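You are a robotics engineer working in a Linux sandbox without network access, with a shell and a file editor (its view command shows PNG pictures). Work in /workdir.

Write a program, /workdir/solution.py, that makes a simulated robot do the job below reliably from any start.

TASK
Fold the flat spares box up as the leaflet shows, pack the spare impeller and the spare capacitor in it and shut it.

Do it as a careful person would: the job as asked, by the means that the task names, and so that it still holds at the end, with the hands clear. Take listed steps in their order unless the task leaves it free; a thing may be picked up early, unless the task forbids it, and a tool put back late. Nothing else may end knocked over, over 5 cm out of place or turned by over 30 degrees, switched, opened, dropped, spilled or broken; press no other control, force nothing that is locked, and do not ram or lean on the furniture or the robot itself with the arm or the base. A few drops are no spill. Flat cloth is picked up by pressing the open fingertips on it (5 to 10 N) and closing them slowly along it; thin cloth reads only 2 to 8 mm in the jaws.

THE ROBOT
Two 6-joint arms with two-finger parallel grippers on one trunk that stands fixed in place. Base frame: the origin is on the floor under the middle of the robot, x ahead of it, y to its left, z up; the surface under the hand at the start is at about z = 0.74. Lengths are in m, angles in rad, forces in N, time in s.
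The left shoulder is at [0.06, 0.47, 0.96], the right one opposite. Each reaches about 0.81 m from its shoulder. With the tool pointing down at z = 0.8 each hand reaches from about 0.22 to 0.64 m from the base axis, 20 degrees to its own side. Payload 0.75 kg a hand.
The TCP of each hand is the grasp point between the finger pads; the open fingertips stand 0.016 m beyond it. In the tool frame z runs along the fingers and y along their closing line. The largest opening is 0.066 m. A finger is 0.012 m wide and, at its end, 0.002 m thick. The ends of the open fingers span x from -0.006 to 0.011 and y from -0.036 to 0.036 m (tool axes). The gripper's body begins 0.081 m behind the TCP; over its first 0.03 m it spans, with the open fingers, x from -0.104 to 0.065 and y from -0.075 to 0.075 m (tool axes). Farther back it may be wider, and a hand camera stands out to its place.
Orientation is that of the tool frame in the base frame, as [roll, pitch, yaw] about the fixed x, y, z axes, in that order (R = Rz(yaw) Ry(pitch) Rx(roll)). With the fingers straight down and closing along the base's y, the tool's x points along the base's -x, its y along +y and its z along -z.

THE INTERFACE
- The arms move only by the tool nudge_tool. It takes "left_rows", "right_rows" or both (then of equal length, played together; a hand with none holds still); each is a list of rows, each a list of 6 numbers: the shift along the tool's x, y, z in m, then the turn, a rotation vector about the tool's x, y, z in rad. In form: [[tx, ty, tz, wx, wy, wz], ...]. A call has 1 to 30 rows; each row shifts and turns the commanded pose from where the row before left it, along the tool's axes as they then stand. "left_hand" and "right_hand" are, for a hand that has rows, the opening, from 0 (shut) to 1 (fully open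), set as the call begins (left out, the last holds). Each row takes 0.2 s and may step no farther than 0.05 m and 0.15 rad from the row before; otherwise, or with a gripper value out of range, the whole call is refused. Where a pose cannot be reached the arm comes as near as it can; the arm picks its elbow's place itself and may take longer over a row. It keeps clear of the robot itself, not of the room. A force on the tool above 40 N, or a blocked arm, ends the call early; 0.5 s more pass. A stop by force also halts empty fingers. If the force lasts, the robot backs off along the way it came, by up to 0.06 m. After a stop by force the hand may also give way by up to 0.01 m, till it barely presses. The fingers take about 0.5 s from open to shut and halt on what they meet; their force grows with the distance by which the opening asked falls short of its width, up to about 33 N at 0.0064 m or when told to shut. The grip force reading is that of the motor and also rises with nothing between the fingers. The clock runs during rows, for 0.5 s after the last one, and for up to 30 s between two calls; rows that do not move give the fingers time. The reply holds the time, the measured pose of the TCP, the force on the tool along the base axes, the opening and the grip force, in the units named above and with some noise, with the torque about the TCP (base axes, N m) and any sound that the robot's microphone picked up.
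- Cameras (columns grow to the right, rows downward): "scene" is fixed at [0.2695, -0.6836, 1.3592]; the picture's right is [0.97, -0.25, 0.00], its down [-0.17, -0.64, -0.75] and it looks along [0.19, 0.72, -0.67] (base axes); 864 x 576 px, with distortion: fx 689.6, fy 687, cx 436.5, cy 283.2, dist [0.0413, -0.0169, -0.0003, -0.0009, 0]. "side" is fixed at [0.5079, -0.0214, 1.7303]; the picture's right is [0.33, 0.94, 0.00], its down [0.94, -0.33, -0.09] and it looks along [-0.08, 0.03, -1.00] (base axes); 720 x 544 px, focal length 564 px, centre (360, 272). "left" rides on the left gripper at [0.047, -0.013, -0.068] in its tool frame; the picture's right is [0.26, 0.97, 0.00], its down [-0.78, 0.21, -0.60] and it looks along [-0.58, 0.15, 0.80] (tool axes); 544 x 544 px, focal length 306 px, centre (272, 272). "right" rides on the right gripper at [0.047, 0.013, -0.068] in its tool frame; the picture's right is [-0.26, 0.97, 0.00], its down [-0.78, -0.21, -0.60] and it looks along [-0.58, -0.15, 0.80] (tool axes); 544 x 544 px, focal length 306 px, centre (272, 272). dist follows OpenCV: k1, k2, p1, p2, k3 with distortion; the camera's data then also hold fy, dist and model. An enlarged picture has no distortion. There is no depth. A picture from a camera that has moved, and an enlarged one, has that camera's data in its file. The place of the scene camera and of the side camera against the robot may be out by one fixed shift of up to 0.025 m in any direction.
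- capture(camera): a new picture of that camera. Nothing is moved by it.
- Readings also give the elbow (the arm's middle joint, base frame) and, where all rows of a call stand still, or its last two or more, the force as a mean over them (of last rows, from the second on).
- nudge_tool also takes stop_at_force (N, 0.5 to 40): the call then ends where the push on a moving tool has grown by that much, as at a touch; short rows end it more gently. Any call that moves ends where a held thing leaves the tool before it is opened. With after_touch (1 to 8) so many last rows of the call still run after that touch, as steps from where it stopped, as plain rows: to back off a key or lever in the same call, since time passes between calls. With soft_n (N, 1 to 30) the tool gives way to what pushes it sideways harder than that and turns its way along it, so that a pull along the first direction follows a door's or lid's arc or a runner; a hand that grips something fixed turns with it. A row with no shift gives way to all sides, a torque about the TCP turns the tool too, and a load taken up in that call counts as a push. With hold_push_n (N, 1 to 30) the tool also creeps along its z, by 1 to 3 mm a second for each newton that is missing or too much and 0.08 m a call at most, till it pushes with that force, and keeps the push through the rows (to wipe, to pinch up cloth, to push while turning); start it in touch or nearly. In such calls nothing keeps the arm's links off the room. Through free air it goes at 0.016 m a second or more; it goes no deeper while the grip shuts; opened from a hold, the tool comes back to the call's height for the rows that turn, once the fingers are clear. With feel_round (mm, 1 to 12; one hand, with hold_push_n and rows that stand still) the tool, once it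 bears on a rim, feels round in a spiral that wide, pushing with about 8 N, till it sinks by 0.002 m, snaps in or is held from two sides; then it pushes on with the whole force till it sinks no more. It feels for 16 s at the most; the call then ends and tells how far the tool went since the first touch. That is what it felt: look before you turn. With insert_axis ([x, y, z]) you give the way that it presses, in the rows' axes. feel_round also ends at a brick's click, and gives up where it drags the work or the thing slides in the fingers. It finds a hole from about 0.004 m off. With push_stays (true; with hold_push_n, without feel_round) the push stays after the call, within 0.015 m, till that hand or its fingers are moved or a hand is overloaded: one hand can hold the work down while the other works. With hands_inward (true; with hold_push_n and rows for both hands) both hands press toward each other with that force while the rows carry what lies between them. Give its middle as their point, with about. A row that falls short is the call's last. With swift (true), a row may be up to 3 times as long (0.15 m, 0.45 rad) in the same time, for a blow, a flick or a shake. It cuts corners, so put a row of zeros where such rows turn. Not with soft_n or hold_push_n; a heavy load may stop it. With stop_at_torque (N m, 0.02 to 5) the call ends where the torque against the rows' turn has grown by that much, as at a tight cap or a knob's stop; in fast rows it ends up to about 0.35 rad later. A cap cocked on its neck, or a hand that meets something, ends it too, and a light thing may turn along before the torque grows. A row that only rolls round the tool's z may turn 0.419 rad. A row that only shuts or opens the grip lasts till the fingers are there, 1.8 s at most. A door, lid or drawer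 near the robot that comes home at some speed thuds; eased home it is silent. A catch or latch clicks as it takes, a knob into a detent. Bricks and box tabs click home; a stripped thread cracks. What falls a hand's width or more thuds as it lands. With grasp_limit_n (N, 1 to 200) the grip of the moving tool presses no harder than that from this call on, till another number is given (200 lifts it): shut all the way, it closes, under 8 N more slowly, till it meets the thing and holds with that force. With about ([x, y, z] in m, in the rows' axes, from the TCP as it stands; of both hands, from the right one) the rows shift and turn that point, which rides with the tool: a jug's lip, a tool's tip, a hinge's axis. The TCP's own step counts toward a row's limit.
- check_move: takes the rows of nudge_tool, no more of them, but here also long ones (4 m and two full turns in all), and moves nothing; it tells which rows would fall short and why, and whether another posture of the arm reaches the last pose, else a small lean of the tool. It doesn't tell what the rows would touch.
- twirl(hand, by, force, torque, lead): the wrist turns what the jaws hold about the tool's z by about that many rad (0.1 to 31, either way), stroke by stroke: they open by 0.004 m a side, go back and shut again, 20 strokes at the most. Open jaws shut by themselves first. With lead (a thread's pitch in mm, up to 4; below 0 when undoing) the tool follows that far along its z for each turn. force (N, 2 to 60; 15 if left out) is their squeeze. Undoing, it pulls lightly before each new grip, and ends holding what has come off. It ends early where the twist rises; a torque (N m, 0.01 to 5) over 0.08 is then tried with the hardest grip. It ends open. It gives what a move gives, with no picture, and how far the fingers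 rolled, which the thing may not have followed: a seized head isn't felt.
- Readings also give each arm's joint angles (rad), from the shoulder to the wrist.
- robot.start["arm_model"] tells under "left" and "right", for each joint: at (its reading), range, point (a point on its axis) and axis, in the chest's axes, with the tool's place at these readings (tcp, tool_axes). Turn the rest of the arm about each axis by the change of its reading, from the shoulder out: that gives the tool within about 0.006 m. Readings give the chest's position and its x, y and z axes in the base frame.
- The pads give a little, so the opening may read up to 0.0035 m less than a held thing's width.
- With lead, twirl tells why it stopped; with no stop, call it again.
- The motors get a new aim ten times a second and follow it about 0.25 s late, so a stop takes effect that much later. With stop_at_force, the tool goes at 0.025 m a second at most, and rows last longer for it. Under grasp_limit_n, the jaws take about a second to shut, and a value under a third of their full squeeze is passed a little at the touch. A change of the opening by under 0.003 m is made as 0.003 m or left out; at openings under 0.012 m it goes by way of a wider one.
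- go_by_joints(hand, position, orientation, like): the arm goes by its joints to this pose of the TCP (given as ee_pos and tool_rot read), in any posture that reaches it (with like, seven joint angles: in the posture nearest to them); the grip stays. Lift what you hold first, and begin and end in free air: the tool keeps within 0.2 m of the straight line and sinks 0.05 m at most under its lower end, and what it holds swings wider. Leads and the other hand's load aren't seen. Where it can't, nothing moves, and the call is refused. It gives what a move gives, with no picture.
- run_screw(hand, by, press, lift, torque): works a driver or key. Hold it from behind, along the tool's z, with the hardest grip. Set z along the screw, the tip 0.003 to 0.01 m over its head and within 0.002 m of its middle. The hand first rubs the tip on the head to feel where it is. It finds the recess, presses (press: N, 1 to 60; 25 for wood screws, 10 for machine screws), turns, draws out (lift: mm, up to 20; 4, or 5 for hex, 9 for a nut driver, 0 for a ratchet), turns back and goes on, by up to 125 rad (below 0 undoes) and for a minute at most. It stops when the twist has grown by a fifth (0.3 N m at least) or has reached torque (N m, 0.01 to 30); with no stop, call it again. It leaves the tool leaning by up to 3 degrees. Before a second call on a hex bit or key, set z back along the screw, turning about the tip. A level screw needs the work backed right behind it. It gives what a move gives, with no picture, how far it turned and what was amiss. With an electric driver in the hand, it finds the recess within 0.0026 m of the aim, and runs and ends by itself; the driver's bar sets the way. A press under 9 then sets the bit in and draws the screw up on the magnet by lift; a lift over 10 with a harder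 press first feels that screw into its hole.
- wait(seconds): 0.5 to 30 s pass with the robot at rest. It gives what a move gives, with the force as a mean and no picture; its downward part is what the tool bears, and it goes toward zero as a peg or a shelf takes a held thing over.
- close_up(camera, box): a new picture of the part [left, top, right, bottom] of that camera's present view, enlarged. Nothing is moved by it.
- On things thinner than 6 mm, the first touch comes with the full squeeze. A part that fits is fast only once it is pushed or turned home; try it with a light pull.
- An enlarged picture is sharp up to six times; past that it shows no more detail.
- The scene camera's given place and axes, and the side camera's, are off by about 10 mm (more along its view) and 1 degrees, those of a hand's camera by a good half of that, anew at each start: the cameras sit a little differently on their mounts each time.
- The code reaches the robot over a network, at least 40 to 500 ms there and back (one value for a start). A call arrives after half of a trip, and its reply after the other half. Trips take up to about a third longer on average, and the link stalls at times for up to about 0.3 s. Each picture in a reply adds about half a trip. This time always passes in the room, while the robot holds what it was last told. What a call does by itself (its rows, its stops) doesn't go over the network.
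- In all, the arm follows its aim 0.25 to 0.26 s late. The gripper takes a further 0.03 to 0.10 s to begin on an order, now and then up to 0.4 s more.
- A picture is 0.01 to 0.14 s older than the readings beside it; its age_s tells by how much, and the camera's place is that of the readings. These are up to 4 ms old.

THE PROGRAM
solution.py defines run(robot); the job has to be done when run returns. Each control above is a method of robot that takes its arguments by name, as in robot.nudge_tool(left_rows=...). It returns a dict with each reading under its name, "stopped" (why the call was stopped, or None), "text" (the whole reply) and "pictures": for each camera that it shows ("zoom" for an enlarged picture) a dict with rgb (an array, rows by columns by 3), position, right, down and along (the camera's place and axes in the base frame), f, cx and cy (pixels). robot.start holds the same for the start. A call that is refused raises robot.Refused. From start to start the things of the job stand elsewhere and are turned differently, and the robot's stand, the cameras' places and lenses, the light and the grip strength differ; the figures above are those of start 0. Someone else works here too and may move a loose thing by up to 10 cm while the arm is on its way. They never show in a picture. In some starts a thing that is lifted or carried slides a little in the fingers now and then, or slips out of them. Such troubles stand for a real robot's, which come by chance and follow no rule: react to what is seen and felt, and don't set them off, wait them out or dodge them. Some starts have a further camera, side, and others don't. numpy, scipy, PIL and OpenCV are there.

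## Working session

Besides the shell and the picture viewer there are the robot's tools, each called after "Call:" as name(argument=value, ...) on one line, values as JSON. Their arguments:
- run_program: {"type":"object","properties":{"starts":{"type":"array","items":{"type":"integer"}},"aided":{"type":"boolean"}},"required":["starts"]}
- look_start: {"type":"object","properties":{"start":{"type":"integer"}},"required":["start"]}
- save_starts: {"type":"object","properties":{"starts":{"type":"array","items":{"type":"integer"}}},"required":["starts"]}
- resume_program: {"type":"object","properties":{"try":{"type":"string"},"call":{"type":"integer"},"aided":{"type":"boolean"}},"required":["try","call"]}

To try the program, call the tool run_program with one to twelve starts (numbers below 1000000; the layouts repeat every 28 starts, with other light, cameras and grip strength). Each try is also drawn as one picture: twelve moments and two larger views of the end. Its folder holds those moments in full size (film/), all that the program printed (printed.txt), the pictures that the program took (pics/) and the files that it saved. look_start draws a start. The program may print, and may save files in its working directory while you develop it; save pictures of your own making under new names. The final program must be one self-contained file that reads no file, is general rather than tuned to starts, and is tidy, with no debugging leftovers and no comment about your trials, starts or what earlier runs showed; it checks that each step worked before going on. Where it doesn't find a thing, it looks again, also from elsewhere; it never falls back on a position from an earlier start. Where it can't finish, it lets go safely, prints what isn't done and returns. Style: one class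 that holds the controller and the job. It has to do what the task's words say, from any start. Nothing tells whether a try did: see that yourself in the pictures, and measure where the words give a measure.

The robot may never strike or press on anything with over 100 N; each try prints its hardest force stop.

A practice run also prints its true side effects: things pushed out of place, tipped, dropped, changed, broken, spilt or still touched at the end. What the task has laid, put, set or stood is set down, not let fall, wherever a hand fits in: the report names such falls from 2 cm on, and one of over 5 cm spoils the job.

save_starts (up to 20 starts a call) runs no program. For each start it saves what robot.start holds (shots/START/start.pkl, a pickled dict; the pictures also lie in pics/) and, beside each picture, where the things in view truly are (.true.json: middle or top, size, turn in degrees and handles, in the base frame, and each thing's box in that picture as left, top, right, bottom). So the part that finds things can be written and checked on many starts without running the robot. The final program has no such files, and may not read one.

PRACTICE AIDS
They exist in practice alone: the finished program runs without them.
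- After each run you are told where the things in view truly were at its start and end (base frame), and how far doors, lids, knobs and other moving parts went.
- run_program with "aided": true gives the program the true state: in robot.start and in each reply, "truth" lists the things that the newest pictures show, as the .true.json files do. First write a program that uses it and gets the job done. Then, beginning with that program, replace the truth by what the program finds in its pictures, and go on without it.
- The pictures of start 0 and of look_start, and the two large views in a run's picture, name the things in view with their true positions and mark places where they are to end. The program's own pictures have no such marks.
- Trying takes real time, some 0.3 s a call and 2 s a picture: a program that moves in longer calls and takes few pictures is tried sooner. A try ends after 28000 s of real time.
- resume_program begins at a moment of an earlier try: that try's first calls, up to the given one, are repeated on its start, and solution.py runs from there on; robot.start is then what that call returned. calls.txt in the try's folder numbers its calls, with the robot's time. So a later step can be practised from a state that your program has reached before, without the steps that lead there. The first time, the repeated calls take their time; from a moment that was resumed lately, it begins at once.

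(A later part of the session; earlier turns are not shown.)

```bash
cd /workdir/new; cat f4_tray.py f5_lid.py
```

```text
    # ------------------------------------------------------------------ folding the tray

    def place_blank(self, x, y, tolerance):
        """Drag the blank, with a fingertip of each hand on it, to where both hands reach all of it."""
        spots = {self.front: np.array([0., -100., CARD]), self.rear: np.array([0., 200., CARD])}
        tools = {self.front: down(180, -20), self.rear: down(0, -20)}
        for tries in range(9):
            shift, angle = self.way_to(x, y)
            if max(np.linalg.norm(shift), 3 * abs(angle)) < tolerance + tries:
                return
            self.tip = {hand: self.fingertip(x=TIP_X[1]) for hand in HANDS}
            self.approach({hand: (spots[hand] + 70 * Z, tools[hand]) for hand in HANDS}, {hand: OPEN for hand in HANDS})
            shift, angle = self.way_to(x, y)
            self.move({hand: [(spots[hand] + 11 * Z, tools[hand])] for hand in HANDS}, {hand: 0 for hand in HANDS})
            self.move({hand: [(spots[hand], None, -10 * Z)] for hand in HANDS}, step=4)
            ways = {hand: [shift * k + turn(Z, angle * k) @ spots[hand] for k in (.25, .5, .75, 1)] for hand in HANDS}
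            self.move({hand: [(place, None, 7 * unit(way[-1] - spots[hand]) - 14 * Z) for place in way]
                       for hand, way in ways.items()}, step=8)
            self.move({hand: [(way[-1] + 6 * Z, None, (0, 0, 0)), (way[-1] + 70 * Z,)] for hand, way in ways.items()},
                      {hand: 0 for hand in HANDS})
            self.expect(shift, angle)
            self.locate()
        raise RuntimeError('the blank could not be slid into reach')

    def grip_ear_edges(self, side, lean, gap):
        """Take a flat back ear by its long edges: one fingertip outside it, the other in the slit beside it."""
        hand, out, upright = self.rear, side * X, down(0, lean)

        def at(outside, z, roll=8., force=None):
            return out * (EAR_EDGE + outside) + (0, 100, z), turn(side * Y, roll) @ upright, force

        self.tip[hand] = self.fingertip(side * gap / 2, TIP_X[1])
        self.approach({hand: at(6, 70)[:2]}, {hand: gap})
        self.go(hand, at(6, 20))
        self.go(hand, at(6, 8), at(6, 0, force=-2 * Z), step=4)
        z = self.place(hand)[2]
        self.go(hand, at(5, z + .4, force=(0, 0, 0)), at(-3, z + .4), at(-5, z - .5), step=2)
        outside = self.place(hand) @ out - EAR_EDGE
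        self.go(hand, at(outside - 1, z, 8, -2 * out - 3 * Z),
                *[at(outside - 2, z, roll, -2 * out - 8.5 * Z) for roll in (6, 4, 2, 0, -1)], stay=2)
        if self.place(hand)[2] < z + 2.5:
            self.go(hand, at(outside - 1, z, 0, -8.5 * Z), gap=0, stay=3)
            if 37 < self.gap(hand) < 43:
                self.tip[hand] = self.fingertip(-side * 21., TIP_X[1])
                return True
        self.rise(hand, 70, gap=52)
        self.locate()
        return False

    def start_side(self, side, lean, gap, place, next_place):
        """Crease a side wall by its ear far enough to get a finger under it, and slide the blank on."""
        hand = self.rear
        for change in (0, -.4, .4, -.8) * 3:
            self.place_blank(*place, 14)
            if not self.grip_ear_edges(side, lean, gap + change):
                continue
            tip, rotation = self.aim(hand)
            hinge = np.array([tip[0] - 3.9 * side, 0, CARD / 2])
            if self.go(hand, *[(hinge + turn(-side * Y, a) @ (tip + 2 * Z - hinge) + Z * min(a, 10) / 5,
                                turn(-side * Y, a) @ (rotation if a < 3 else down(0, -10)), (0, 0, 0))
                               for a in np.linspace(0, 52, 11)], stay=1):
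                self.carry(hand, *next_place)
            tip = self.aim(hand)[0]
            self.go(hand, (), (tip + 8 * Z,), (tip + (-5 * side, 0, 30),), (tip + (-5 * side, 0, 70),), gap=52)
            self.angles['side', side] = 22.
            self.locate({('side', side): 10.})
            if self.angles['side', side] > 15:
                return
        raise RuntimeError('a side wall would not lift')

    def overfold(self, hand, hinge, out, upright, width, angle, rolling=0.):
        """Push a raised flap over to this angle and hold it there: it springs back by two fifths."""
        self.tip[hand] = self.fingertip(round(upright[:, 1] @ out) * OPEN / 2, TIP_X[int(upright[2, 0] > 0 or rolling > 0)])
        size = width / 47.5

        def at(outside, z, roll=0.):
            return hinge + out * outside * size + Z * z * size, turn(np.cross(out, Z), roll * rolling) @ upright

        def missing():
            offset = self.place(hand) - hinge
            return offset[2] - CARD + offset @ out * np.tan(np.radians(180 - angle))

        outside = hinge + out * (width + 6)
        self.swing({hand: (outside + 85 * Z, upright)}, {hand: OPEN})
        self.go(hand, (outside + 30 * Z,), (outside + 6 * Z,))
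        self.go(hand, at(44, 6), at(39, 14), at(32, 22, 2), at(23, 28, 4), at(12, 30, 6), at(0, 30, 8),
                at(-22, 31, 10), at(-31, 27, 10), at(-35, 21, 10), at(-38, 18, 10), step=6, stay=1)
        for _ in range(7):
            if missing() < .5:
                break
            self.go(hand, (None, None, self.force[hand] - Z * min(1 + 2 * missing(), 24 - self.push(hand)[2], 7)), stay=6)
        self.call('wait', seconds=4)
        self.go(hand, (*at(-30, 28, 8), (0, 0, 0)), at(-22, 36, 4), at(-5, 55), (hinge + 80 * Z,), step=12)

    def fold_side(self, side):
        """Fold a side wall, whose crease has been started, right over onto the bottom, so that it stays upright."""
        wall, ears = ('side', side), (('front ear', side), ('back ear', side))
        for more in range(4):
            self.overfold(self.rear, np.array([side * SIDE_X, 55, 0]), side * X, down(0, -20),
                          SIDE_EDGE - SIDE_X, 158 + 2 * more, rolling=1.)
            self.angles.update({wall: 91., **dict.fromkeys(ears, -28.)})
            self.locate({wall: 6., **dict.fromkeys(ears, 10.)}, {wall: 20., **dict.fromkeys(ears, 0.)}, retreat=False)
            if self.angles[wall] > 83:
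                return
        raise RuntimeError('a side wall would not stand')

    def fold_sides(self):
        self.place_blank(395, -10, 8)
        self.start_side(FAR, -22, 42., (392, -10), (428, -10))
        self.start_side(NEAR, -10, 42.5, (426, -10), (372, -18))
        self.park(self.rear)
        self.hold_down(self.front, (0, -50), down(0, 30), 20)
        self.locate(retreat=False)
        for side in (NEAR, FAR):
            self.fold_side(side)
        self.rise(self.front)
        self.locate({name: 6. for name in self.angles})

    def fold_ear(self, hand, name, side, end):
        """Pinch an ear from above and twist it well past square. end is -1 at the front and 1 at the back."""
        hinge = np.array([side * SIDE_X, end * EAR_Y, 35.])
        self.tip[hand] = self.fingertip()

        def at(angle, upright, above=0.):
            twist = turn(Z, side * end * angle)
            return hinge + twist @ Y * end * 36 + above * Z, twist @ upright

        def roll_needed(upright):
            first = last = self.solve(hand, *at(start, upright))
            for angle in range(0, 161, 20):
                last = self.solve(hand, *at(angle, upright), last)
            return max(abs(first[5]), abs(last[5]))

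        start = max(self.angles.get(name, 0.), -21.)
        upright = min((down(0), down(180)), key=roll_needed)
        while start < -10 and abs(self.solve(hand, *at(start, upright))[5]) > 2.93:
            start += 2
        self.swing({hand: at(start, upright, 50)}, {hand: 48})
        self.go(hand, at(start, upright))
        self.go(hand, gap=0, stay=3)
        done = self.holds_card(hand) and self.go(hand, *[at(a, upright) for a in np.linspace(start, 160, 24)[1:]], stay=1)
        if done:
            self.call('wait', seconds=2.5)
            done = self.holds_card(hand) and self.go(hand, *[at(a, upright) for a in np.linspace(160, 92, 10)[1:]])
        place = self.aim(hand)[0]
        self.go(hand, (), (place + 3 * Z,), (place + 25 * Z,), (place + 55 * Z,), gap=26)
        self.angles[name] = 89. if done else start + 30
        self.locate({name: 6. if done else 30.}, retreat=False)

    def fold_ears(self, hand, end):
        for side in (NEAR, FAR):
            name = ('front ear' if end < 0 else 'back ear', side)
            for _ in range(4):
                self.fold_ear(hand, name, side, end)
                if self.angles[name] > 78:
                    break
            else:
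                raise RuntimeError('an ear would not stay folded')

    def fold_front_ears(self):
        self.hold_down(self.rear, (0, 170), down(0, -15), 8)
        self.fold_ears(self.front, -1)
        self.rise(self.rear)
        self.locate()

    def raise_front(self):
        """Lift the blank by a side wall, slide a finger under the front wall's edge and crease that wall upward."""
        hand, holder = self.front, self.rear
        self.tip[holder], self.tip[hand] = self.fingertip(), self.fingertip(-28.)
        wall, upright = np.array([-SIDE_X, 40., 28.]), down(0, -20)
        under, fork = np.array([0., -156., 14.]), turn(X, 52) @ down(90)
        self.approach({holder: (wall + 55 * Z, upright), hand: (under + (0, -50, 25), fork)}, {holder: 44, hand: 56})
        self.go(holder, (wall, upright))
        self.go(holder, gap=0, stay=3)
        lifted = self.holds_card(holder) and self.move(
            {holder: [(wall + (18, 0, 62), turn(Y, 18) @ upright)], hand: [(under - 45 * Y, fork)]}, step=10)
        if not (lifted and self.go(hand, (under,), step=10) and self.holds_card(holder)):
            self.go(hand, (under + (0, -50, 25),))
            self.rise(holder, 60, gap=44)
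            return False
        self.go(holder, (wall, upright), step=10)
        self.go(holder, (), (wall + 5 * Z,), (wall + 60 * Z,), (wall + (60, 30, 80),), gap=40)
        self.hold_down(holder, (0, 30), down(180, 38), 14, look=False)

        def at(angle, radius=76.):
            return np.array([0, FRONT_Y - 1.5, CARD / 2]) + turn(X, -angle) @ Y * -radius, fork

        self.go(hand, *[at(a) for a in (20, 30, 40, 50)], *[at(a, 72) for a in (60, 70, 80, 90, 96)], step=8, stay=1)
        self.call('wait', seconds=5)
        self.go(hand, *[at(a, 72) for a in (80, 65, 50)], (at(50, 72)[0] - 40 * fork[:, 2],))
        self.angles.update(front=51., top=0., inner=0.)
        self.locate({'front': 6., 'top': 3., 'inner': 3.}, {'front': 0.}, retreat=False)
        if self.angles['front'] > 30:
            return True
        self.rise(holder)
        return False

    def roll_inner_wall(self):
        """Roll the inner wall over the ears with one finger, till both walls lie between the jaws."""
        hand, gap = self.front, 50.
        self.tip[hand] = self.fingertip(gap / 2 + 1)

        def at(front, top, inner, radius, tilt, force=None):
            rotation, shift = fold({'front': front, 'top': top, 'inner': inner})['inner']
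            return rotation @ (0, INNER_Y - radius, 0) + shift, turn(X, tilt) @ down(90), force

        self.go(hand, ((0, -175, 95), turn(X, 45) @ down(90)), ((0, -175, 70),), gap=gap)
        self.go(hand, *[at(f, 0, 0, 24, 45) for f in (48, 62, 76, 88)], step=8)
        self.go(hand, at(90, 12, 4, 24, 42, 7 * Y), at(90, 30, 4, 25, 40, 7 * Y - 3 * Z), at(90, 50, 4, 26, 36, 4 * Y - 5 * Z),
                at(89, 70, 4, 30, 32, Y - 6 * Z), at(89, 90, 4, 34, 26, -6 * Z), step=4)
        self.go(hand, at(89, 92, 20, 36, 18, -2 * Y - 6 * Z), at(89, 92, 40, 37, 8, -4 * Y - 4 * Z),
                at(89, 92, 52, 39, 2, -4 * Y - 3 * Z), step=4)
        self.tip[hand] = self.fingertip(18.)
        self.go(hand, at(89, 92, 60, 38.5, 0, -4 * Y - Z), at(89, 92, 67, 38, 0, -4 * Y), gap=34, step=3)

    def gather_walls(self):
        """Catch walls that have sprung back: one finger stands the front wall up, the other folds the inner wall down."""
        hand = self.front
        for y, z, tilt, gap in ((-150, 90, 45, 50), (-130, 24, 45, 50), (-77, 24, 45, 50), (-77, 24, 14, 46),
                                (-77, 24, 3, 39), (-77, 19, 0, 33), (-78, 15, 0, 26)):
            self.tip[hand] = self.fingertip(-gap / 2)
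            self.go(hand, ((0, y, z), turn(X, tilt) @ down(90)), gap=gap, step=7)

    def squeeze_walls(self):
        """Pinch the two walls together; easing the jaws between tries frees the tabs, which scrape the bottom."""
        hand, gap = self.front, self.gap(self.front)
        for _ in range(16):
            self.go(hand, ((0, FRONT_Y - 1 + gap / 2, 12.5), None, 2 * Z), gap=0, stay=7)
            gap = self.gap(hand)
            if not 9.5 < gap < 30:
                break
            self.go(hand, gap=gap + 7, stay=1)
        return 6 < gap <= 9.5

    def seat_tabs(self):
        """Slide the jaws lightly down the squeezed walls, which drags the tabs into their slots with a click."""
        hand = self.front
        self.tip[hand] = self.fingertip()
        self.go(hand, ((0, -67.5, 12.5), None, (0, 0, 0)), gap=0, step=5, stay=2)
        self.rise(self.rear)
        self.park(self.rear)
        for _ in range(4):
            if 'click' in self.sounds or not self.squeeze_walls():
                break
            place = self.aim(hand)[0]
            self.go(hand, (None, None, -4 * Z), stay=2)
            self.go(hand, gap=0, stay=4, grasp_limit_n=3)
            self.go(hand, (place - 3 * Z, None, -6 * Z), step=1, stay=3)
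            self.go(hand, (), (), (place + 2 * Z, None, (0, 0, 0)), gap=15, grasp_limit_n=200)
        self.expect((self.place(hand) - (0, WALL_Y, 0)) * Y, 0)
        self.go(hand, ((0, -80, 15), None, (0, 0, 0)), (), ((0, -80, 80),), gap=OPEN, step=12)
        self.angles.update(front=89.5, top=82., inner=98.)
        self.locate(otherwise=FRONT_SPRUNG)

    def press_tabs_home(self):
        hand, top = self.front, np.array([0, WALL_Y, WALL_TOP])
        self.tip[hand] = self.fingertip()
        self.approach({hand: (top + 40 * Z, down(180))}, {hand: OPEN})
        self.go(hand, (top + 9 * Z,))
        self.go(hand, (top, None, -3 * Z), step=3)
        self.go(hand, (None, None, -14 * Z), stay=4)
        self.go(hand, (None, None, -24 * Z), stay=4)
        self.rise(hand, 40)
        self.angles.update(top=89.6, inner=89.6)

    def fold_front_wall(self):
        """A wall whose tabs are jammed beside their slots looks the same as one that has caught, so listen for the click."""
        if not any(self.raise_front() for _ in range(5)):
            raise RuntimeError('the front wall would not lift')
        self.sounds = ''
        for attempt in range(4):
            if attempt:
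                self.hold_down(self.rear, (0, 30), down(180, 38), 14)
            (self.roll_inner_wall if self.angles['top'] < 20 else self.gather_walls)()
            self.seat_tabs()
            if self.angles['front'] > 80:
                self.press_tabs_home()
                if 'click' in self.sounds:
                    return
        raise RuntimeError('the tabs would not catch in their slots')

    # ------------------------------------------------------------------ folding the back and the lid

    def grip_front_wall(self):
        hand = self.front
        self.tip[hand] = self.fingertip()
        for _ in range(3):
            self.approach({hand: ((0, WALL_Y, 90), down(90))}, {hand: 44})
            self.go(hand, ((0, WALL_Y, 22),))
            self.go(hand, gap=0, stay=3)
            if 6.5 < self.gap(hand) < 11:
                return
            self.go(hand, (), ((0, WALL_Y, 90),), gap=44)
        raise RuntimeError('the front wall could not be gripped')

    def shift_tray(self, *goal, tolerance=12):
        """Slide the tray by its front wall to a place and yaw on the bench."""
        for tries in range(5):
            shift, angle = self.way_to(*goal)
            if max(np.linalg.norm(shift), 2.4 * abs(angle)) < tolerance + 2 * tries:
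                return
            self.grip_front_wall()
            self.carry(self.front, *goal)
            self.go(self.front, (), (self.aim(self.front)[0] + 70 * Z,), gap=30)
            self.locate()
        raise RuntimeError('the tray could not be slid into place')

    def fold_back_ears(self):
        self.shift_tray(385, 0, tolerance=7)
        self.hold_down(self.front, (0, WALL_Y), down(0, 35), 12, height=WALL_TOP)
        self.fold_ears(self.rear, 1)
        self.rise(self.front, 40)
        self.park(self.rear)

    def crease_back_wall(self):
        """Pin the back wall and tip the tray up, so that the lid afterwards stands clear of the bench."""
        hand, pin, hinge = self.front, self.rear, np.array([0, BACK_Y, CARD / 2])
        self.grip_front_wall()
        self.carry(hand, 388, -116)
        self.hold_down(pin, (0, BACK_Y + 13), down(180, 38), 16, gap=0)
        place, rotation = self.aim(hand)

        def at(angle):
            return hinge + turn(X, -angle) @ (place - hinge), turn(X, -angle) @ rotation

        self.go(hand, *map(at, range(8, 33, 8)), step=10, stay=8)
        self.go(hand, *map(at, (26, 20)), step=10)
        self.move({hand: [at(16), at(8), at(0)], pin: [(self.aim(pin)[0] + (0, 10, 70) * np.array(k), None, (0, 0, 0)) for k in (.2, .6, 1)]}, step=12)
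        self.angles['back'] = 13.
        self.swing({pin: ((0, 330, 150), turn(X, -52) @ down(90))}, {pin: OPEN})
        self.go(hand, (), (self.aim(hand)[0] + 70 * Z,), gap=30)
        self.locate({'back': 4., 'lid': 2.})

    def hold_lid(self, x, y, force):
        """Press the lid, which stands a little off the bench, flat with the front hand."""
        hand, spot = self.front, np.array([x, y, CARD])
        rotation, shift = fold(self.angles)['lid']
        self.go(hand, (rotation @ spot + shift + 8 * Z, down(180, -36)))
        self.go(hand, (spot, None, -10 * Z), step=4)
        for _ in range(3):
            if self.place(hand)[2] > CARD + 2.5 and self.push(hand)[2] < 28:
                self.go(hand, (None, None, self.force[hand] - 5 * Z))
        self.press(hand, force)

    def release_lid(self):
        place = self.aim(self.front)[0]
        self.go(self.front, (place + 3 * Z, None, (0, 0, 0)), (place + 30 * Z,), step=5)
        self.go(self.front, (place + 85 * Z,))

    def start_lid_flap(self, name):
        """Put a finger under a wing or the flap, press the lid flat and lift the finger."""
        hand, holder, fork = self.rear, self.front, turn(X, -52) @ down(90)
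        if name == 'flap':
            out, hinge, hold = Y, np.array([0, FLAP_Y, 0]), (0, 200)
            way = [(27, 7), (25, 12), (20, 19), (13, 24), (4, 27), (-5, 26)]
        else:
            out, hinge, hold = name[1] * X, np.array([name[1] * WING_X, 232, 0]), (name[1] * 25, 200)
            way = [(32, 7), (30, 12), (26, 17), (20, 21), (13, 24), (7, 25)]
        way = [hinge + out * outside + Z * z for outside, z in way]
        self.tip[hand], self.tip[holder] = self.fingertip(OPEN / 2), self.fingertip(x=TIP_X[1])
        self.approach({hand: (way[0] + (0, 55, 50), fork), holder: ((*hold, 88), down(180, -36))}, {hand: OPEN, holder: OPEN},
                      {'back': 4., 'lid': 2.})
        self.go(hand, (way[0] + 50 * Y,), (way[0],), step=12)
        self.hold_lid(*hold, 20)
        self.go(hand, *[(place, None, 6 * Z - (2 + k) * out) for k, place in enumerate(way[1:])], step=4, stay=4)
        self.go(hand, (way[-1] + 28 * out, None, (0, 0, 0)), (way[-1] + 28 * out + (0, 35, 25),), (way[0] + (0, 55, 80),))
        self.release_lid()
        self.angles[name] = 50.
        self.locate({name: 20., 'back': 4.})

    def overfold_wing(self, side, angle):
        hand, holder, hinge = self.rear, self.front, np.array([side * WING_X, 228, 0])
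        self.approach({hand: (hinge + (0, 30, 110), down(180, 20)), holder: ((0, 150, 88), down(180, -36))})
        self.hold_lid(0, 150, 18)
        self.overfold(hand, hinge, side * X, down(180, 20), WING, angle)
        self.release_lid()
        self.angles['wing', side] = 92.
        self.locate({('wing', side): 18., 'back': 4.})

    def fold_wings_and_flap(self):
        """The wings are creased to stand square; the flap only half way, so that it later grips the front wall."""
        for name in (('wing', NEAR), ('wing', FAR), 'flap'):
            for _ in range(4):
                if self.angles.get('back', 0) < 6:
                    self.crease_back_wall()
                self.start_lid_flap(name)
                if self.angles[name] > 25:
                    break
            else:
                raise RuntimeError('a wing or the flap would not lift')
        for side in (NEAR, FAR):
            for more in range(3):
                self.overfold_wing(side, 157 + 4 * more)
                if self.angles['wing', side] > 87:
                    break
            else:
                raise RuntimeError('a wing would not stand')

    @staticmethod
    def behind_lid(back, lid, along, force=2.):
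        """The rear hand's pose against the outside of the lid, at these crease angles."""
        rotation, shift = fold({'back': back, 'lid': lid})['lid']
        clear = 16.5 * np.tan(np.radians(np.clip(62 - back - lid, 0, 58))) + 4.9 * abs(np.sin(np.radians(back + lid - 142)))
        place = rotation @ (0, along, -clear) + shift
        return np.r_[place[:2], max(place[2], 6)], down(180, 38), force * rotation[:, 2]

    @staticmethod
    def on_flap(lid, flap, along, force=0.):
        """The front hand's pose with one fingertip on the flap, this far from its crease, and the other on the lid."""
        placed = fold({'back': 90, 'lid': lid, 'flap': flap})
        (rotation, shift), (lid_rotation, lid_shift) = placed['flap'], placed['lid']
        place = rotation @ (0, FLAP_Y + along, 0) + shift
        tilt = np.degrees(np.arcsin((place - lid_shift) @ lid_rotation[:, 2] / STRADDLE)) + lid - 90
        return place, turn(X, tilt) @ down(90), force * rotation[:, 2]

    def push_back_wall_up(self, along, lids):
        """Hold the tray down and bring the back wall upright, by a push on the lid at this y of the blank.

        lids holds the lid's own angle at the start and at the end.
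        """
        hand, first = self.rear, max(self.angles['back'] - 20, 8)
        start = self.behind_lid(first, lids[0], along + 4, 0)
        outside = start[0] + 65 * Y + 3 * Z
        self.tip[hand] = self.fingertip()
        self.swing({hand: (outside + (0, 20, 80), start[1])}, {hand: OPEN})
        self.hold_down(self.front, (0, WALL_Y), down(180, -45), 16, height=WALL_TOP)
        self.go(hand, (outside,), start)
        self.go(hand, *[self.behind_lid(*at, along) for at in np.linspace((first, lids[0]), (90, lids[1]), 10)[1:]], step=15)

    def raise_back_wall(self):
        self.push_back_wall_up(250, (0, 0))
        self.call('wait', seconds=2)
        self.go(self.rear, *[self.behind_lid(back, 0, 250, 0) for back in (75, 60, 45, 33)], ((0, 290, 95),), step=15)
        self.rise(self.front, 40)
        self.park(self.rear)
        self.angles.update(back=36., lid=0.)
        self.locate({'back': 8., 'lid': 4.})

    def straddle_flap(self):
        """Bend the lid over the tray and hand it over to the front hand; the rear hand then backs the back wall.

        A lid that is creased already is pushed near its crease, or it would bend before the back wall stands.
        """
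        front, rear = self.front, self.rear
        if self.angles['lid'] < 20:
            along = 185
            self.push_back_wall_up(250, (0, 0))
            self.go(rear, *[self.behind_lid(90, *at) for at in ((10, 235), (20, 215), (30, 198), (42, along), (55, along))], step=10)
        else:
            along = 147
            self.push_back_wall_up(along, (45, 63))
        self.go(front, (self.aim(front)[0] + 4 * Z, None, (0, 0, 0)), ((0, -102, 70),))
        self.go(rear, self.behind_lid(90, 63, along, 3), step=5)
        self.tip = {front: self.fingertip(-STRADDLE / 2), rear: self.fingertip(x=TIP_X[1])}
        place, rotation, _ = self.on_flap(63, 56, 29)
        self.go(front, ((0, -115, 82),), ((0, -140, 140), rotation), (place + 35 * Z,), gap=STRADDLE)
        self.go(front, (place + 12 * Z,), (place,), step=5)
        self.go(rear, (self.aim(rear)[0] + (0, 6, 8), None, (0, 0, 0)), ((0, 90, 66),), ((0, 90, 42),),
                ((0, 77, 42), None, -2 * Y), step=10)

    def steer_flap_in(self):
        """Bend the flap past square and bring it down behind the front wall. Returns whether it went in freely."""
        hand = self.front
        self.go(hand, *[self.on_flap(*at) for at in ((63, 70, 29, 1), (63, 85, 29, 2), (64, 97, 29, 3), (67, 105, 29, 3))], step=3)
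        miss = Y * (self.aim(hand)[0] - self.place(hand) + self.place(self.rear) - self.aim(self.rear)[0] - 1)
        way = [self.on_flap(*at) for at in ((70, 106, 28, 3), (73, 106, 27, 3), (76, 105, 25, 3), (79, 102, 21, 3))]
        return (self.go(hand, *[(place + miss, *rest) for place, *rest in way], step=3, stop_at_force=22)
                and np.linalg.norm(self.place(hand) - self.aim(hand)[0]) < 7)

    def tuck_lid_in(self):
        front, rear = self.front, self.rear
        self.straddle_flap()
        entered = self.steer_flap_in()
        self.tip[front] = self.fingertip(STRADDLE / 2)
        if entered:
            self.go(front, (self.aim(front)[0] - 8 * Y, None, (0, 0, 0)), (None, down(90)), step=4)
            self.go(front, ((0, -33, WALL_TOP), None, -3 * Z), step=3, stay=3)
            self.call('wait', seconds=5)
        self.go(front, (self.aim(front)[0] + (0, -3, 15), None, (0, 0, 0)), step=3)
        self.go(front, ((0, -60, 135),), ((0, -140, 200),))
        self.go(rear, ((0, 100, 42), None, (0, 0, 0)), ((0, 170, 40),), ((0, 260, 130),))
        self.angles.update(back=88., lid=92., flap=86.)
        self.locate({'back': 4., 'lid': 4.}, LID_SPRUNG)

    def press_lid_flush(self):
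        hand, spot = self.front, np.array([0, -48., WALL_TOP])
        self.tip[hand] = self.fingertip()
        self.approach({hand: (spot + 45 * Z, down(180))}, {hand: OPEN})
        self.go(hand, (spot + 16 * Z,), (spot + 4 * Z,), step=6)
        for _ in range(8):
            proud = self.place(hand)[2] - WALL_TOP + 1.5
            if proud < .6 or self.push(hand)[2] > 22:
                break
            self.go(hand, (self.aim(hand)[0] - Z * min(proud, 3),), step=1.5)
        self.call('wait', seconds=10)
        self.rise(hand, 60)
        self.park(hand)
        self.call('wait', seconds=8)
        self.locate({'back': 4., 'lid': 4.}, LID_SPRUNG)

    def is_shut(self, within):
        return self.angles['back'] > 82 and self.angles['back'] + self.angles['lid'] > 180 - within

    def shut_lid(self):
        for _ in range(4):
            if not self.is_shut(12):
                self.shift_tray(395, -80)
                self.tuck_lid_in()
            if self.is_shut(12):
                self.press_lid_flush()
                if self.is_shut(3):
                    return
        raise RuntimeError('the lid would not stay shut')
```

```bash
cd /workdir/new; cat f6_spares.py f7_job.py f9_run.py
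```

```text
    # ------------------------------------------------------------------ the spares

    def bench_map(self, view, height):
        """A view laid on a level plane over the bench, one pixel to the mm, its rows along x."""
        place, axes = self.camera(view)
        points = np.stack(np.meshgrid(*map(np.arange, *BENCH), [self.table + height], indexing='ij'), -1)[:, :, 0]
        return cv2.remap(cv2.GaussianBlur(view['rgb'].astype('f4'), (0, 0), .8),
                         project(view, (points - place) @ axes).astype('f4'), None, cv2.INTER_LINEAR)

    def dark_things(self, view, heights):
        """The outlines of the dark, colourless things that stand free and fill their footprint between two heights."""
        colours, upper = (self.bench_map(view, height) for height in heights)
        lights = colours.max(2), upper.max(2)
        seen = np.r_[lights[0][lights[0] > 0], 1.]
        level = np.median(seen[seen > .55 * np.percentile(seen, 90)])
        around = cv2.morphologyEx(cv2.blur(lights[0], (5, 5)), cv2.MORPH_CLOSE, np.ones((121, 121), 'u1'))
        for share in (.6, .52, .68):
            dark = [cv2.morphologyEx((light < share * np.clip(around, .8 * level, 1.2 * level)).astype('u1'),
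                                     cv2.MORPH_CLOSE, np.ones((5, 5), 'u1')) for light in lights]
            labels = cv2.connectedComponents(cv2.morphologyEx(dark[0], cv2.MORPH_OPEN, np.ones((5, 5), 'u1')))[1]
            solid = cv2.morphologyEx(dark[0] & dark[1], cv2.MORPH_OPEN, np.ones((3, 3), 'u1'))
            for contour in cv2.findContours(solid, cv2.RETR_LIST, cv2.CHAIN_APPROX_NONE)[0]:
                if not 300 < cv2.contourArea(contour) < 9000:
                    continue
                blob = cv2.drawContours(0 * solid, [contour], 0, 1, -1) > 0
                whole = labels == np.sort(labels[blob])[blob.sum() // 2]
                if whole.sum() < 1.6 * blob.sum() + 1200:
                    ring = (cv2.dilate(whole.astype('u1'), np.ones((13, 13), 'u1')) > 0) & ~whole
                    ratio = (np.median(colours[blob], 0) + 8) / (np.median(colours[ring], 0) + 8)
                    if ratio[0] < 1.1 * ratio[2] and ratio[0] < .72:
                        yield contour

    def brass_bush(self, view, near):
        """The pixel of the bench map, close to a given one, with the bright ring on the impeller's dark hub."""
        radii = np.hypot(*np.mgrid[-16:17, -16:17])
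        ring, hub = (radii > 4) & (radii < 8), (radii > 10) & (radii < 16)
        match = cv2.filter2D(np.log(self.bench_map(view, 26.)[..., 0] + 20), -1, ring / ring.sum() - hub / hub.sum())
        rows, columns = np.indices(match.shape)
        match[np.hypot(columns - near[0], rows - near[1]) > 18] = 0
        return np.unravel_index(match.argmax(), match.shape)[::-1] if match.max() > .3 else near

    def spot(self, view, name):
        """The place of a spare on the bench and the heading of its short side, or None if it is not seen."""
        spare = SPARES[name]
        for contour in self.dark_things(view, spare.heights):
            middle, reach = cv2.minEnclosingCircle(contour)
            if spare.areas[0] < cv2.contourArea(contour) < spare.areas[1] and -11 < reach - spare.radius < 6:
                centre, size, angle = cv2.minAreaRect(contour)
                middle = centre if name == 'capacitor' else self.brass_bush(view, middle)
                return np.r_[BENCH[0] + middle[::-1], self.table], 90 * (size[0] < size[1]) - angle
        return None

    @staticmethod
    def hand_for(place):
        return 'left' if place[1] > 0 else 'right'

    def stand_aside(self, *hands):
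        """Bring the hands, by default both, up to their own sides, one after the other."""
        for hand in hands or HANDS:
            if np.abs(self.joints[hand] - self.posture(*ASIDE)).max() > .01:
                self.swing_joints({hand: self.posture(*ASIDE)}, {hand: OPEN})

    def look_down(self, place, height, attempt):
        """A view from straight over a place on the bench, or as near as an arm gets; each attempt turns it anew."""
        hand = self.hand_for(place)
        if np.linalg.norm(self.aim(hand)[0][:2] - self.from_bench(place, np.eye(3))[0][:2]) > 130:
            self.stand_aside(hand)
        self.stand_aside(HANDS[hand == 'left'])
        side = 1 if hand == 'right' else -1
        outward = unit((place - SHOULDER * (1, side, 1)) * (X + Y))
        rotation = down(np.degrees(np.arctan2(outward[1], outward[0])) - 90 + side * (-35, 35, -70, 70)[attempt % 4], 20)
        self.tip[hand] = self.fingertip()
        above = place - rotation @ (-15, 0, height)
        for offset in sorted(range(-300, 200, 15), key=abs):
            goal = self.from_bench(above + offset * outward, rotation)
            if self.reaches(hand, *goal):
                self.swing({hand: goal}, {hand: OPEN})
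                break
        return self.as_view(hand, self.call('capture', camera=hand)['pictures'][hand])

    def find(self, name):
        """Look for a spare where it was last seen, then all over the bench, and measure it from close by."""
        first = 1 if name == 'impeller' else -1
        lookouts = [(np.array([x, y * side, self.table]), 250) for x, y in LOOKOUTS for side in (first, -first)]
        if name in self.last_seen:
            lookouts = [(self.last_seen[name], height) for height in (150, 250, 250)] + lookouts
        for attempt, (place, height) in enumerate(lookouts):
            found = self.spot(self.look_down(place, height, attempt), name)
            for closer in range(4 if found else 0):
                if found and height < 200 and np.linalg.norm(found[0] - place) < 20:
                    self.last_seen[name] = found[0]
                    return found
                place, height = found[0] if found else place, 150
                found = self.spot(self.look_down(place, height, closer), name)
        raise RuntimeError(f'the {name} was not found')

    def in_tray(self, place):
        return (np.abs(self.from_bench(place, np.eye(3))[0][:2]) < (SIDE_X, BACK_Y)).all()

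    def choose_grip(self, name, hand, place, heading):
        """The tool's rotation and the jaws' opening for a spare: upright if it can be, off the leaflet and the walls."""
        grips = [(heading + k * 90, 44 + 16 * (k % 2), 3 * (k % 2)) for k in range(4)]
        if name == 'impeller':
            grips = [(angle, 50, 0) for angle in range(0, 360, 30)]
        choices, walled = [], self.in_tray(place)
        for (angle, gap, cost), lean in product(grips, (0,) if walled else (0, -15, -28, -40, 15, 28, 40)):
            tip, rotation = self.from_bench(place + SPARES[name].depth * Z, down(angle, lean))
            if self.reaches(hand, tip, rotation) and self.reaches(hand, tip + 50 * Z, rotation):
                bracket = (place + down(angle, lean) @ (-104, 0, -97))[0]
                cost += abs(lean) / 10 + max(bracket - 630, 0) / 10 + abs(self.solve(hand, tip, rotation)[5]) / 3
                cost += walled * max(0, *(np.abs(tip) + np.abs(rotation) @ (17, gap / 2 + 20, 0))[:2] - (92, 68))
                choices.append((cost, rotation, gap))
        if not choices:
            raise RuntimeError(f'the {name} lies out of reach')
        return min(choices, key=lambda choice: choice[0])[1:]

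    def holds(self, hand, name):
        """Whether the jaws are on the spare; it is noted as being where the hand is."""
        self.last_seen[name] = (self.origin + self.axes @ self.place(hand)) * (X + Y) + self.table * Z
        return SPARES[name].widths[0] < self.gap(hand) < SPARES[name].widths[1]

    def let_go(self, hand):
        place = self.aim(hand)[0]
        self.go(hand, (place, None, (0, 0, 0)), gap=min(max(self.gap(hand) + 14, 40), OPEN), stay=2)
        self.go(hand, (place + 20 * Z,), (place * (X + Y) + Z * max(place[2] + 25, 90),))

    def pick(self, name, place, heading):
        """Grip a spare and lift it just off the bench. Returns the hand that has it, or None."""
        hand, depth = self.hand_for(place), SPARES[name].depth
        rotation, gap = self.choose_grip(name, hand, place, heading)
        spot = self.from_bench(place, rotation)[0]
        self.swing({hand: (spot + 75 * Z, rotation)}, {hand: gap})
        self.go(hand, (spot + 36 * Z,))
        self.go(hand, (spot + depth * Z,), step=3, stop_at_force=14)
        if self.place(hand)[2] < depth + 5:
            self.go(hand, gap=0, stay=3)
            if self.holds(hand, name) and self.go(hand, (spot + (depth + 14) * Z,), step=5) and self.holds(hand, name):
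                return hand
        self.let_go(hand)
        return None

    def convey(self, hand, goal, turns):
        """Carry what the hand holds level to a place, with the least of these turns that the arm can make."""
        place, rotation = self.aim(hand)
        for angle in sorted(turns, key=abs):
            parts = np.linspace(0, 1, 3 + int(max(abs(angle) / 20, np.linalg.norm(goal - place) / 40)))[1:]
            way = [(place + (goal - place) * (k, k, 0), turn(Z, angle * k) @ rotation) for k in parts]
            if all(self.reaches(hand, *pose) for pose in way):
                return self.go(hand, *way)
        return False

    def set_down(self, hand, name, floor):
        """Lower a spare onto a floor at this height and let go. Returns whether it was held to the last."""
        place = self.aim(hand)[0] * (X + Y) + (floor + SPARES[name].depth) * Z
        self.go(hand, (place + 10 * Z,), step=10)
        self.go(hand, (place, None, -2 * Z), step=2, stop_at_force=14)
        held = self.holds(hand, name)
        self.let_go(hand)
        return held

    def clear_of_box(self, place, margin):
        offsets = edges(self.angles)[0] - self.from_bench(place, np.eye(3))[0]
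        return np.hypot(offsets[:, 0], offsets[:, 1]).min() > margin

    def put_aside(self, hand, name):
        """Set the spare in the hand down at that hand's end of the bench."""
        places = [np.array([510., y if hand == 'left' else -y, self.table]) for y in (430, 460, 490, 520, 550)]
        place = next((place for place in places if self.clear_of_box(place, SPARES[name].radius + 50)), places[-1])
        arrived = self.convey(hand, self.from_bench(place, np.eye(3))[0], range(-150, 151, 30))
        return self.set_down(hand, name, 0.) and arrived

    def make_room(self):
        """Move the spares that lie where the blank will be worked on."""
        for name, spare in SPARES.items():
            for _ in range(6):
                place, heading = self.find(name)
                x, y, _ = self.handed @ place
                if not (-300 < y + spare.radius and y - spare.radius < 350 and x - spare.radius < 590):
                    if self.clear_of_box(place, spare.radius + 25):
                        break
                hand = self.pick(name, place, heading)
                if hand and self.put_aside(hand, name):
                    break
            else:
                raise RuntimeError(f'the {name} could not be moved out of the way')
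        self.stand_aside()

    def lies_at(self, slot):
        """Whether something other than card shows at this place in the tray."""
        place = self.origin + self.axes @ slot
        colours = self.bench_map(self.look_down(place, 150, 0), 18.) + 8
        warmth, (x, y) = np.log(colours[..., 0] / colours[..., 2]), (place[:2] - BENCH[0]).astype(int)
        card = np.percentile(warmth[x - 60:x + 60, y - 60:y + 60], 80)
        return np.percentile(warmth[x - 15:x + 16, y - 15:y + 16], 30) < card - CARD_STEP / 2

    def carry_in(self, hand, name, slot):
        """Bring the spare in the hand over the side wall to its slot, low as long as can be. Returns whether it got there."""
        spare, tip = SPARES[name], self.aim(hand)[0]

        def square_turns():
            closing = self.aim(hand)[1][:, 1]
            return 90 - np.degrees(np.arctan2(closing[1], closing[0])) + 180 * np.arange(-2, 2)

        if not self.in_tray(self.last_seen[name]):
            other, side = HANDS[hand == 'left'], 1 if hand == self.front else -1
            self.swing({other: ((-270 * side, -30, 170), down(90 * side, -10))})
            self.locate(retreat=False)
            tip = side * (SIDE_X + spare.radius + 18) * X
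            if not self.convey(hand, tip, square_turns()):
                return False
        return self.go(hand, (tip * (X + Y) + (WALL_TOP + 11 + spare.depth) * Z,)) and self.convey(hand, slot, square_turns())

    def pack(self, name, end):
        """Set a spare down in the open tray, toward this end of it."""
        slot = end * SPARES[name].slot * X
        for _ in range(8):
            place, heading = self.find(name)
            if np.linalg.norm(self.from_bench(place, np.eye(3))[0] - slot) < 12:
                return
            hand = self.pick(name, place, heading)
            if not hand:
                continue
            if abs(self.aim(hand)[1][2, 0]) > .1:
                self.put_aside(hand, name)
            elif self.carry_in(hand, name, slot):
                if self.set_down(hand, name, CARD) and self.lies_at(slot):
                    return
            elif self.holds(hand, name):
                self.set_down(hand, name, 0.)
            else:
                self.let_go(hand)
        raise RuntimeError(f'the {name} could not be packed')

    def pack_spares(self):
        """With the lid turned away from the robot, each hand reaches the tray from its own side."""
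        self.shift_tray(370, 0, -90)
        end = 1 if self.hand_for(self.last_seen['impeller']) == self.front else -1
        self.pack('impeller', end)
        self.pack('capacitor', -end)
        self.stand_aside()

    # ------------------------------------------------------------------ the job

    def withdraw(self):
        """Set down what a hand still holds, open both hands and take them up and away."""
        for hand in HANDS:
            self.restart(hand)
            if self.reply[hand + '_finger_force'] > 15 and self.gap(hand) > 12:
                self.go(hand, (self.aim(hand)[0] * (X + Y) + 5 * Z,), step=4, stop_at_force=10)
            self.let_go(hand)
        self.stand_aside()

    def run(self):
        steps = [('finding the blank', self.find_blank), ('making room for it', self.make_room),
                 ('folding the sides', self.fold_sides), ('folding the front ears', self.fold_front_ears),
                 ('folding the front wall', self.fold_front_wall), ('folding the back ears', self.fold_back_ears),
                 ('folding the wings and the flap', self.fold_wings_and_flap), ('raising the back wall', self.raise_back_wall),
                 ('packing the spares', self.pack_spares), ('shutting the lid', self.shut_lid)]
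        try:
            while steps:
                steps[0][1]()
                steps.pop(0)
            self.stand_aside()
            print('The box is folded, packed and shut.')
        except (RuntimeError, self.robot.Refused) as trouble:
            print(f'Stopped: {trouble}. Not done: {", ".join(name for name, _ in steps)}.')
            with suppress(RuntimeError, self.robot.Refused):
                self.withdraw()


def run(robot):
    BoxPacker(robot).run()
```

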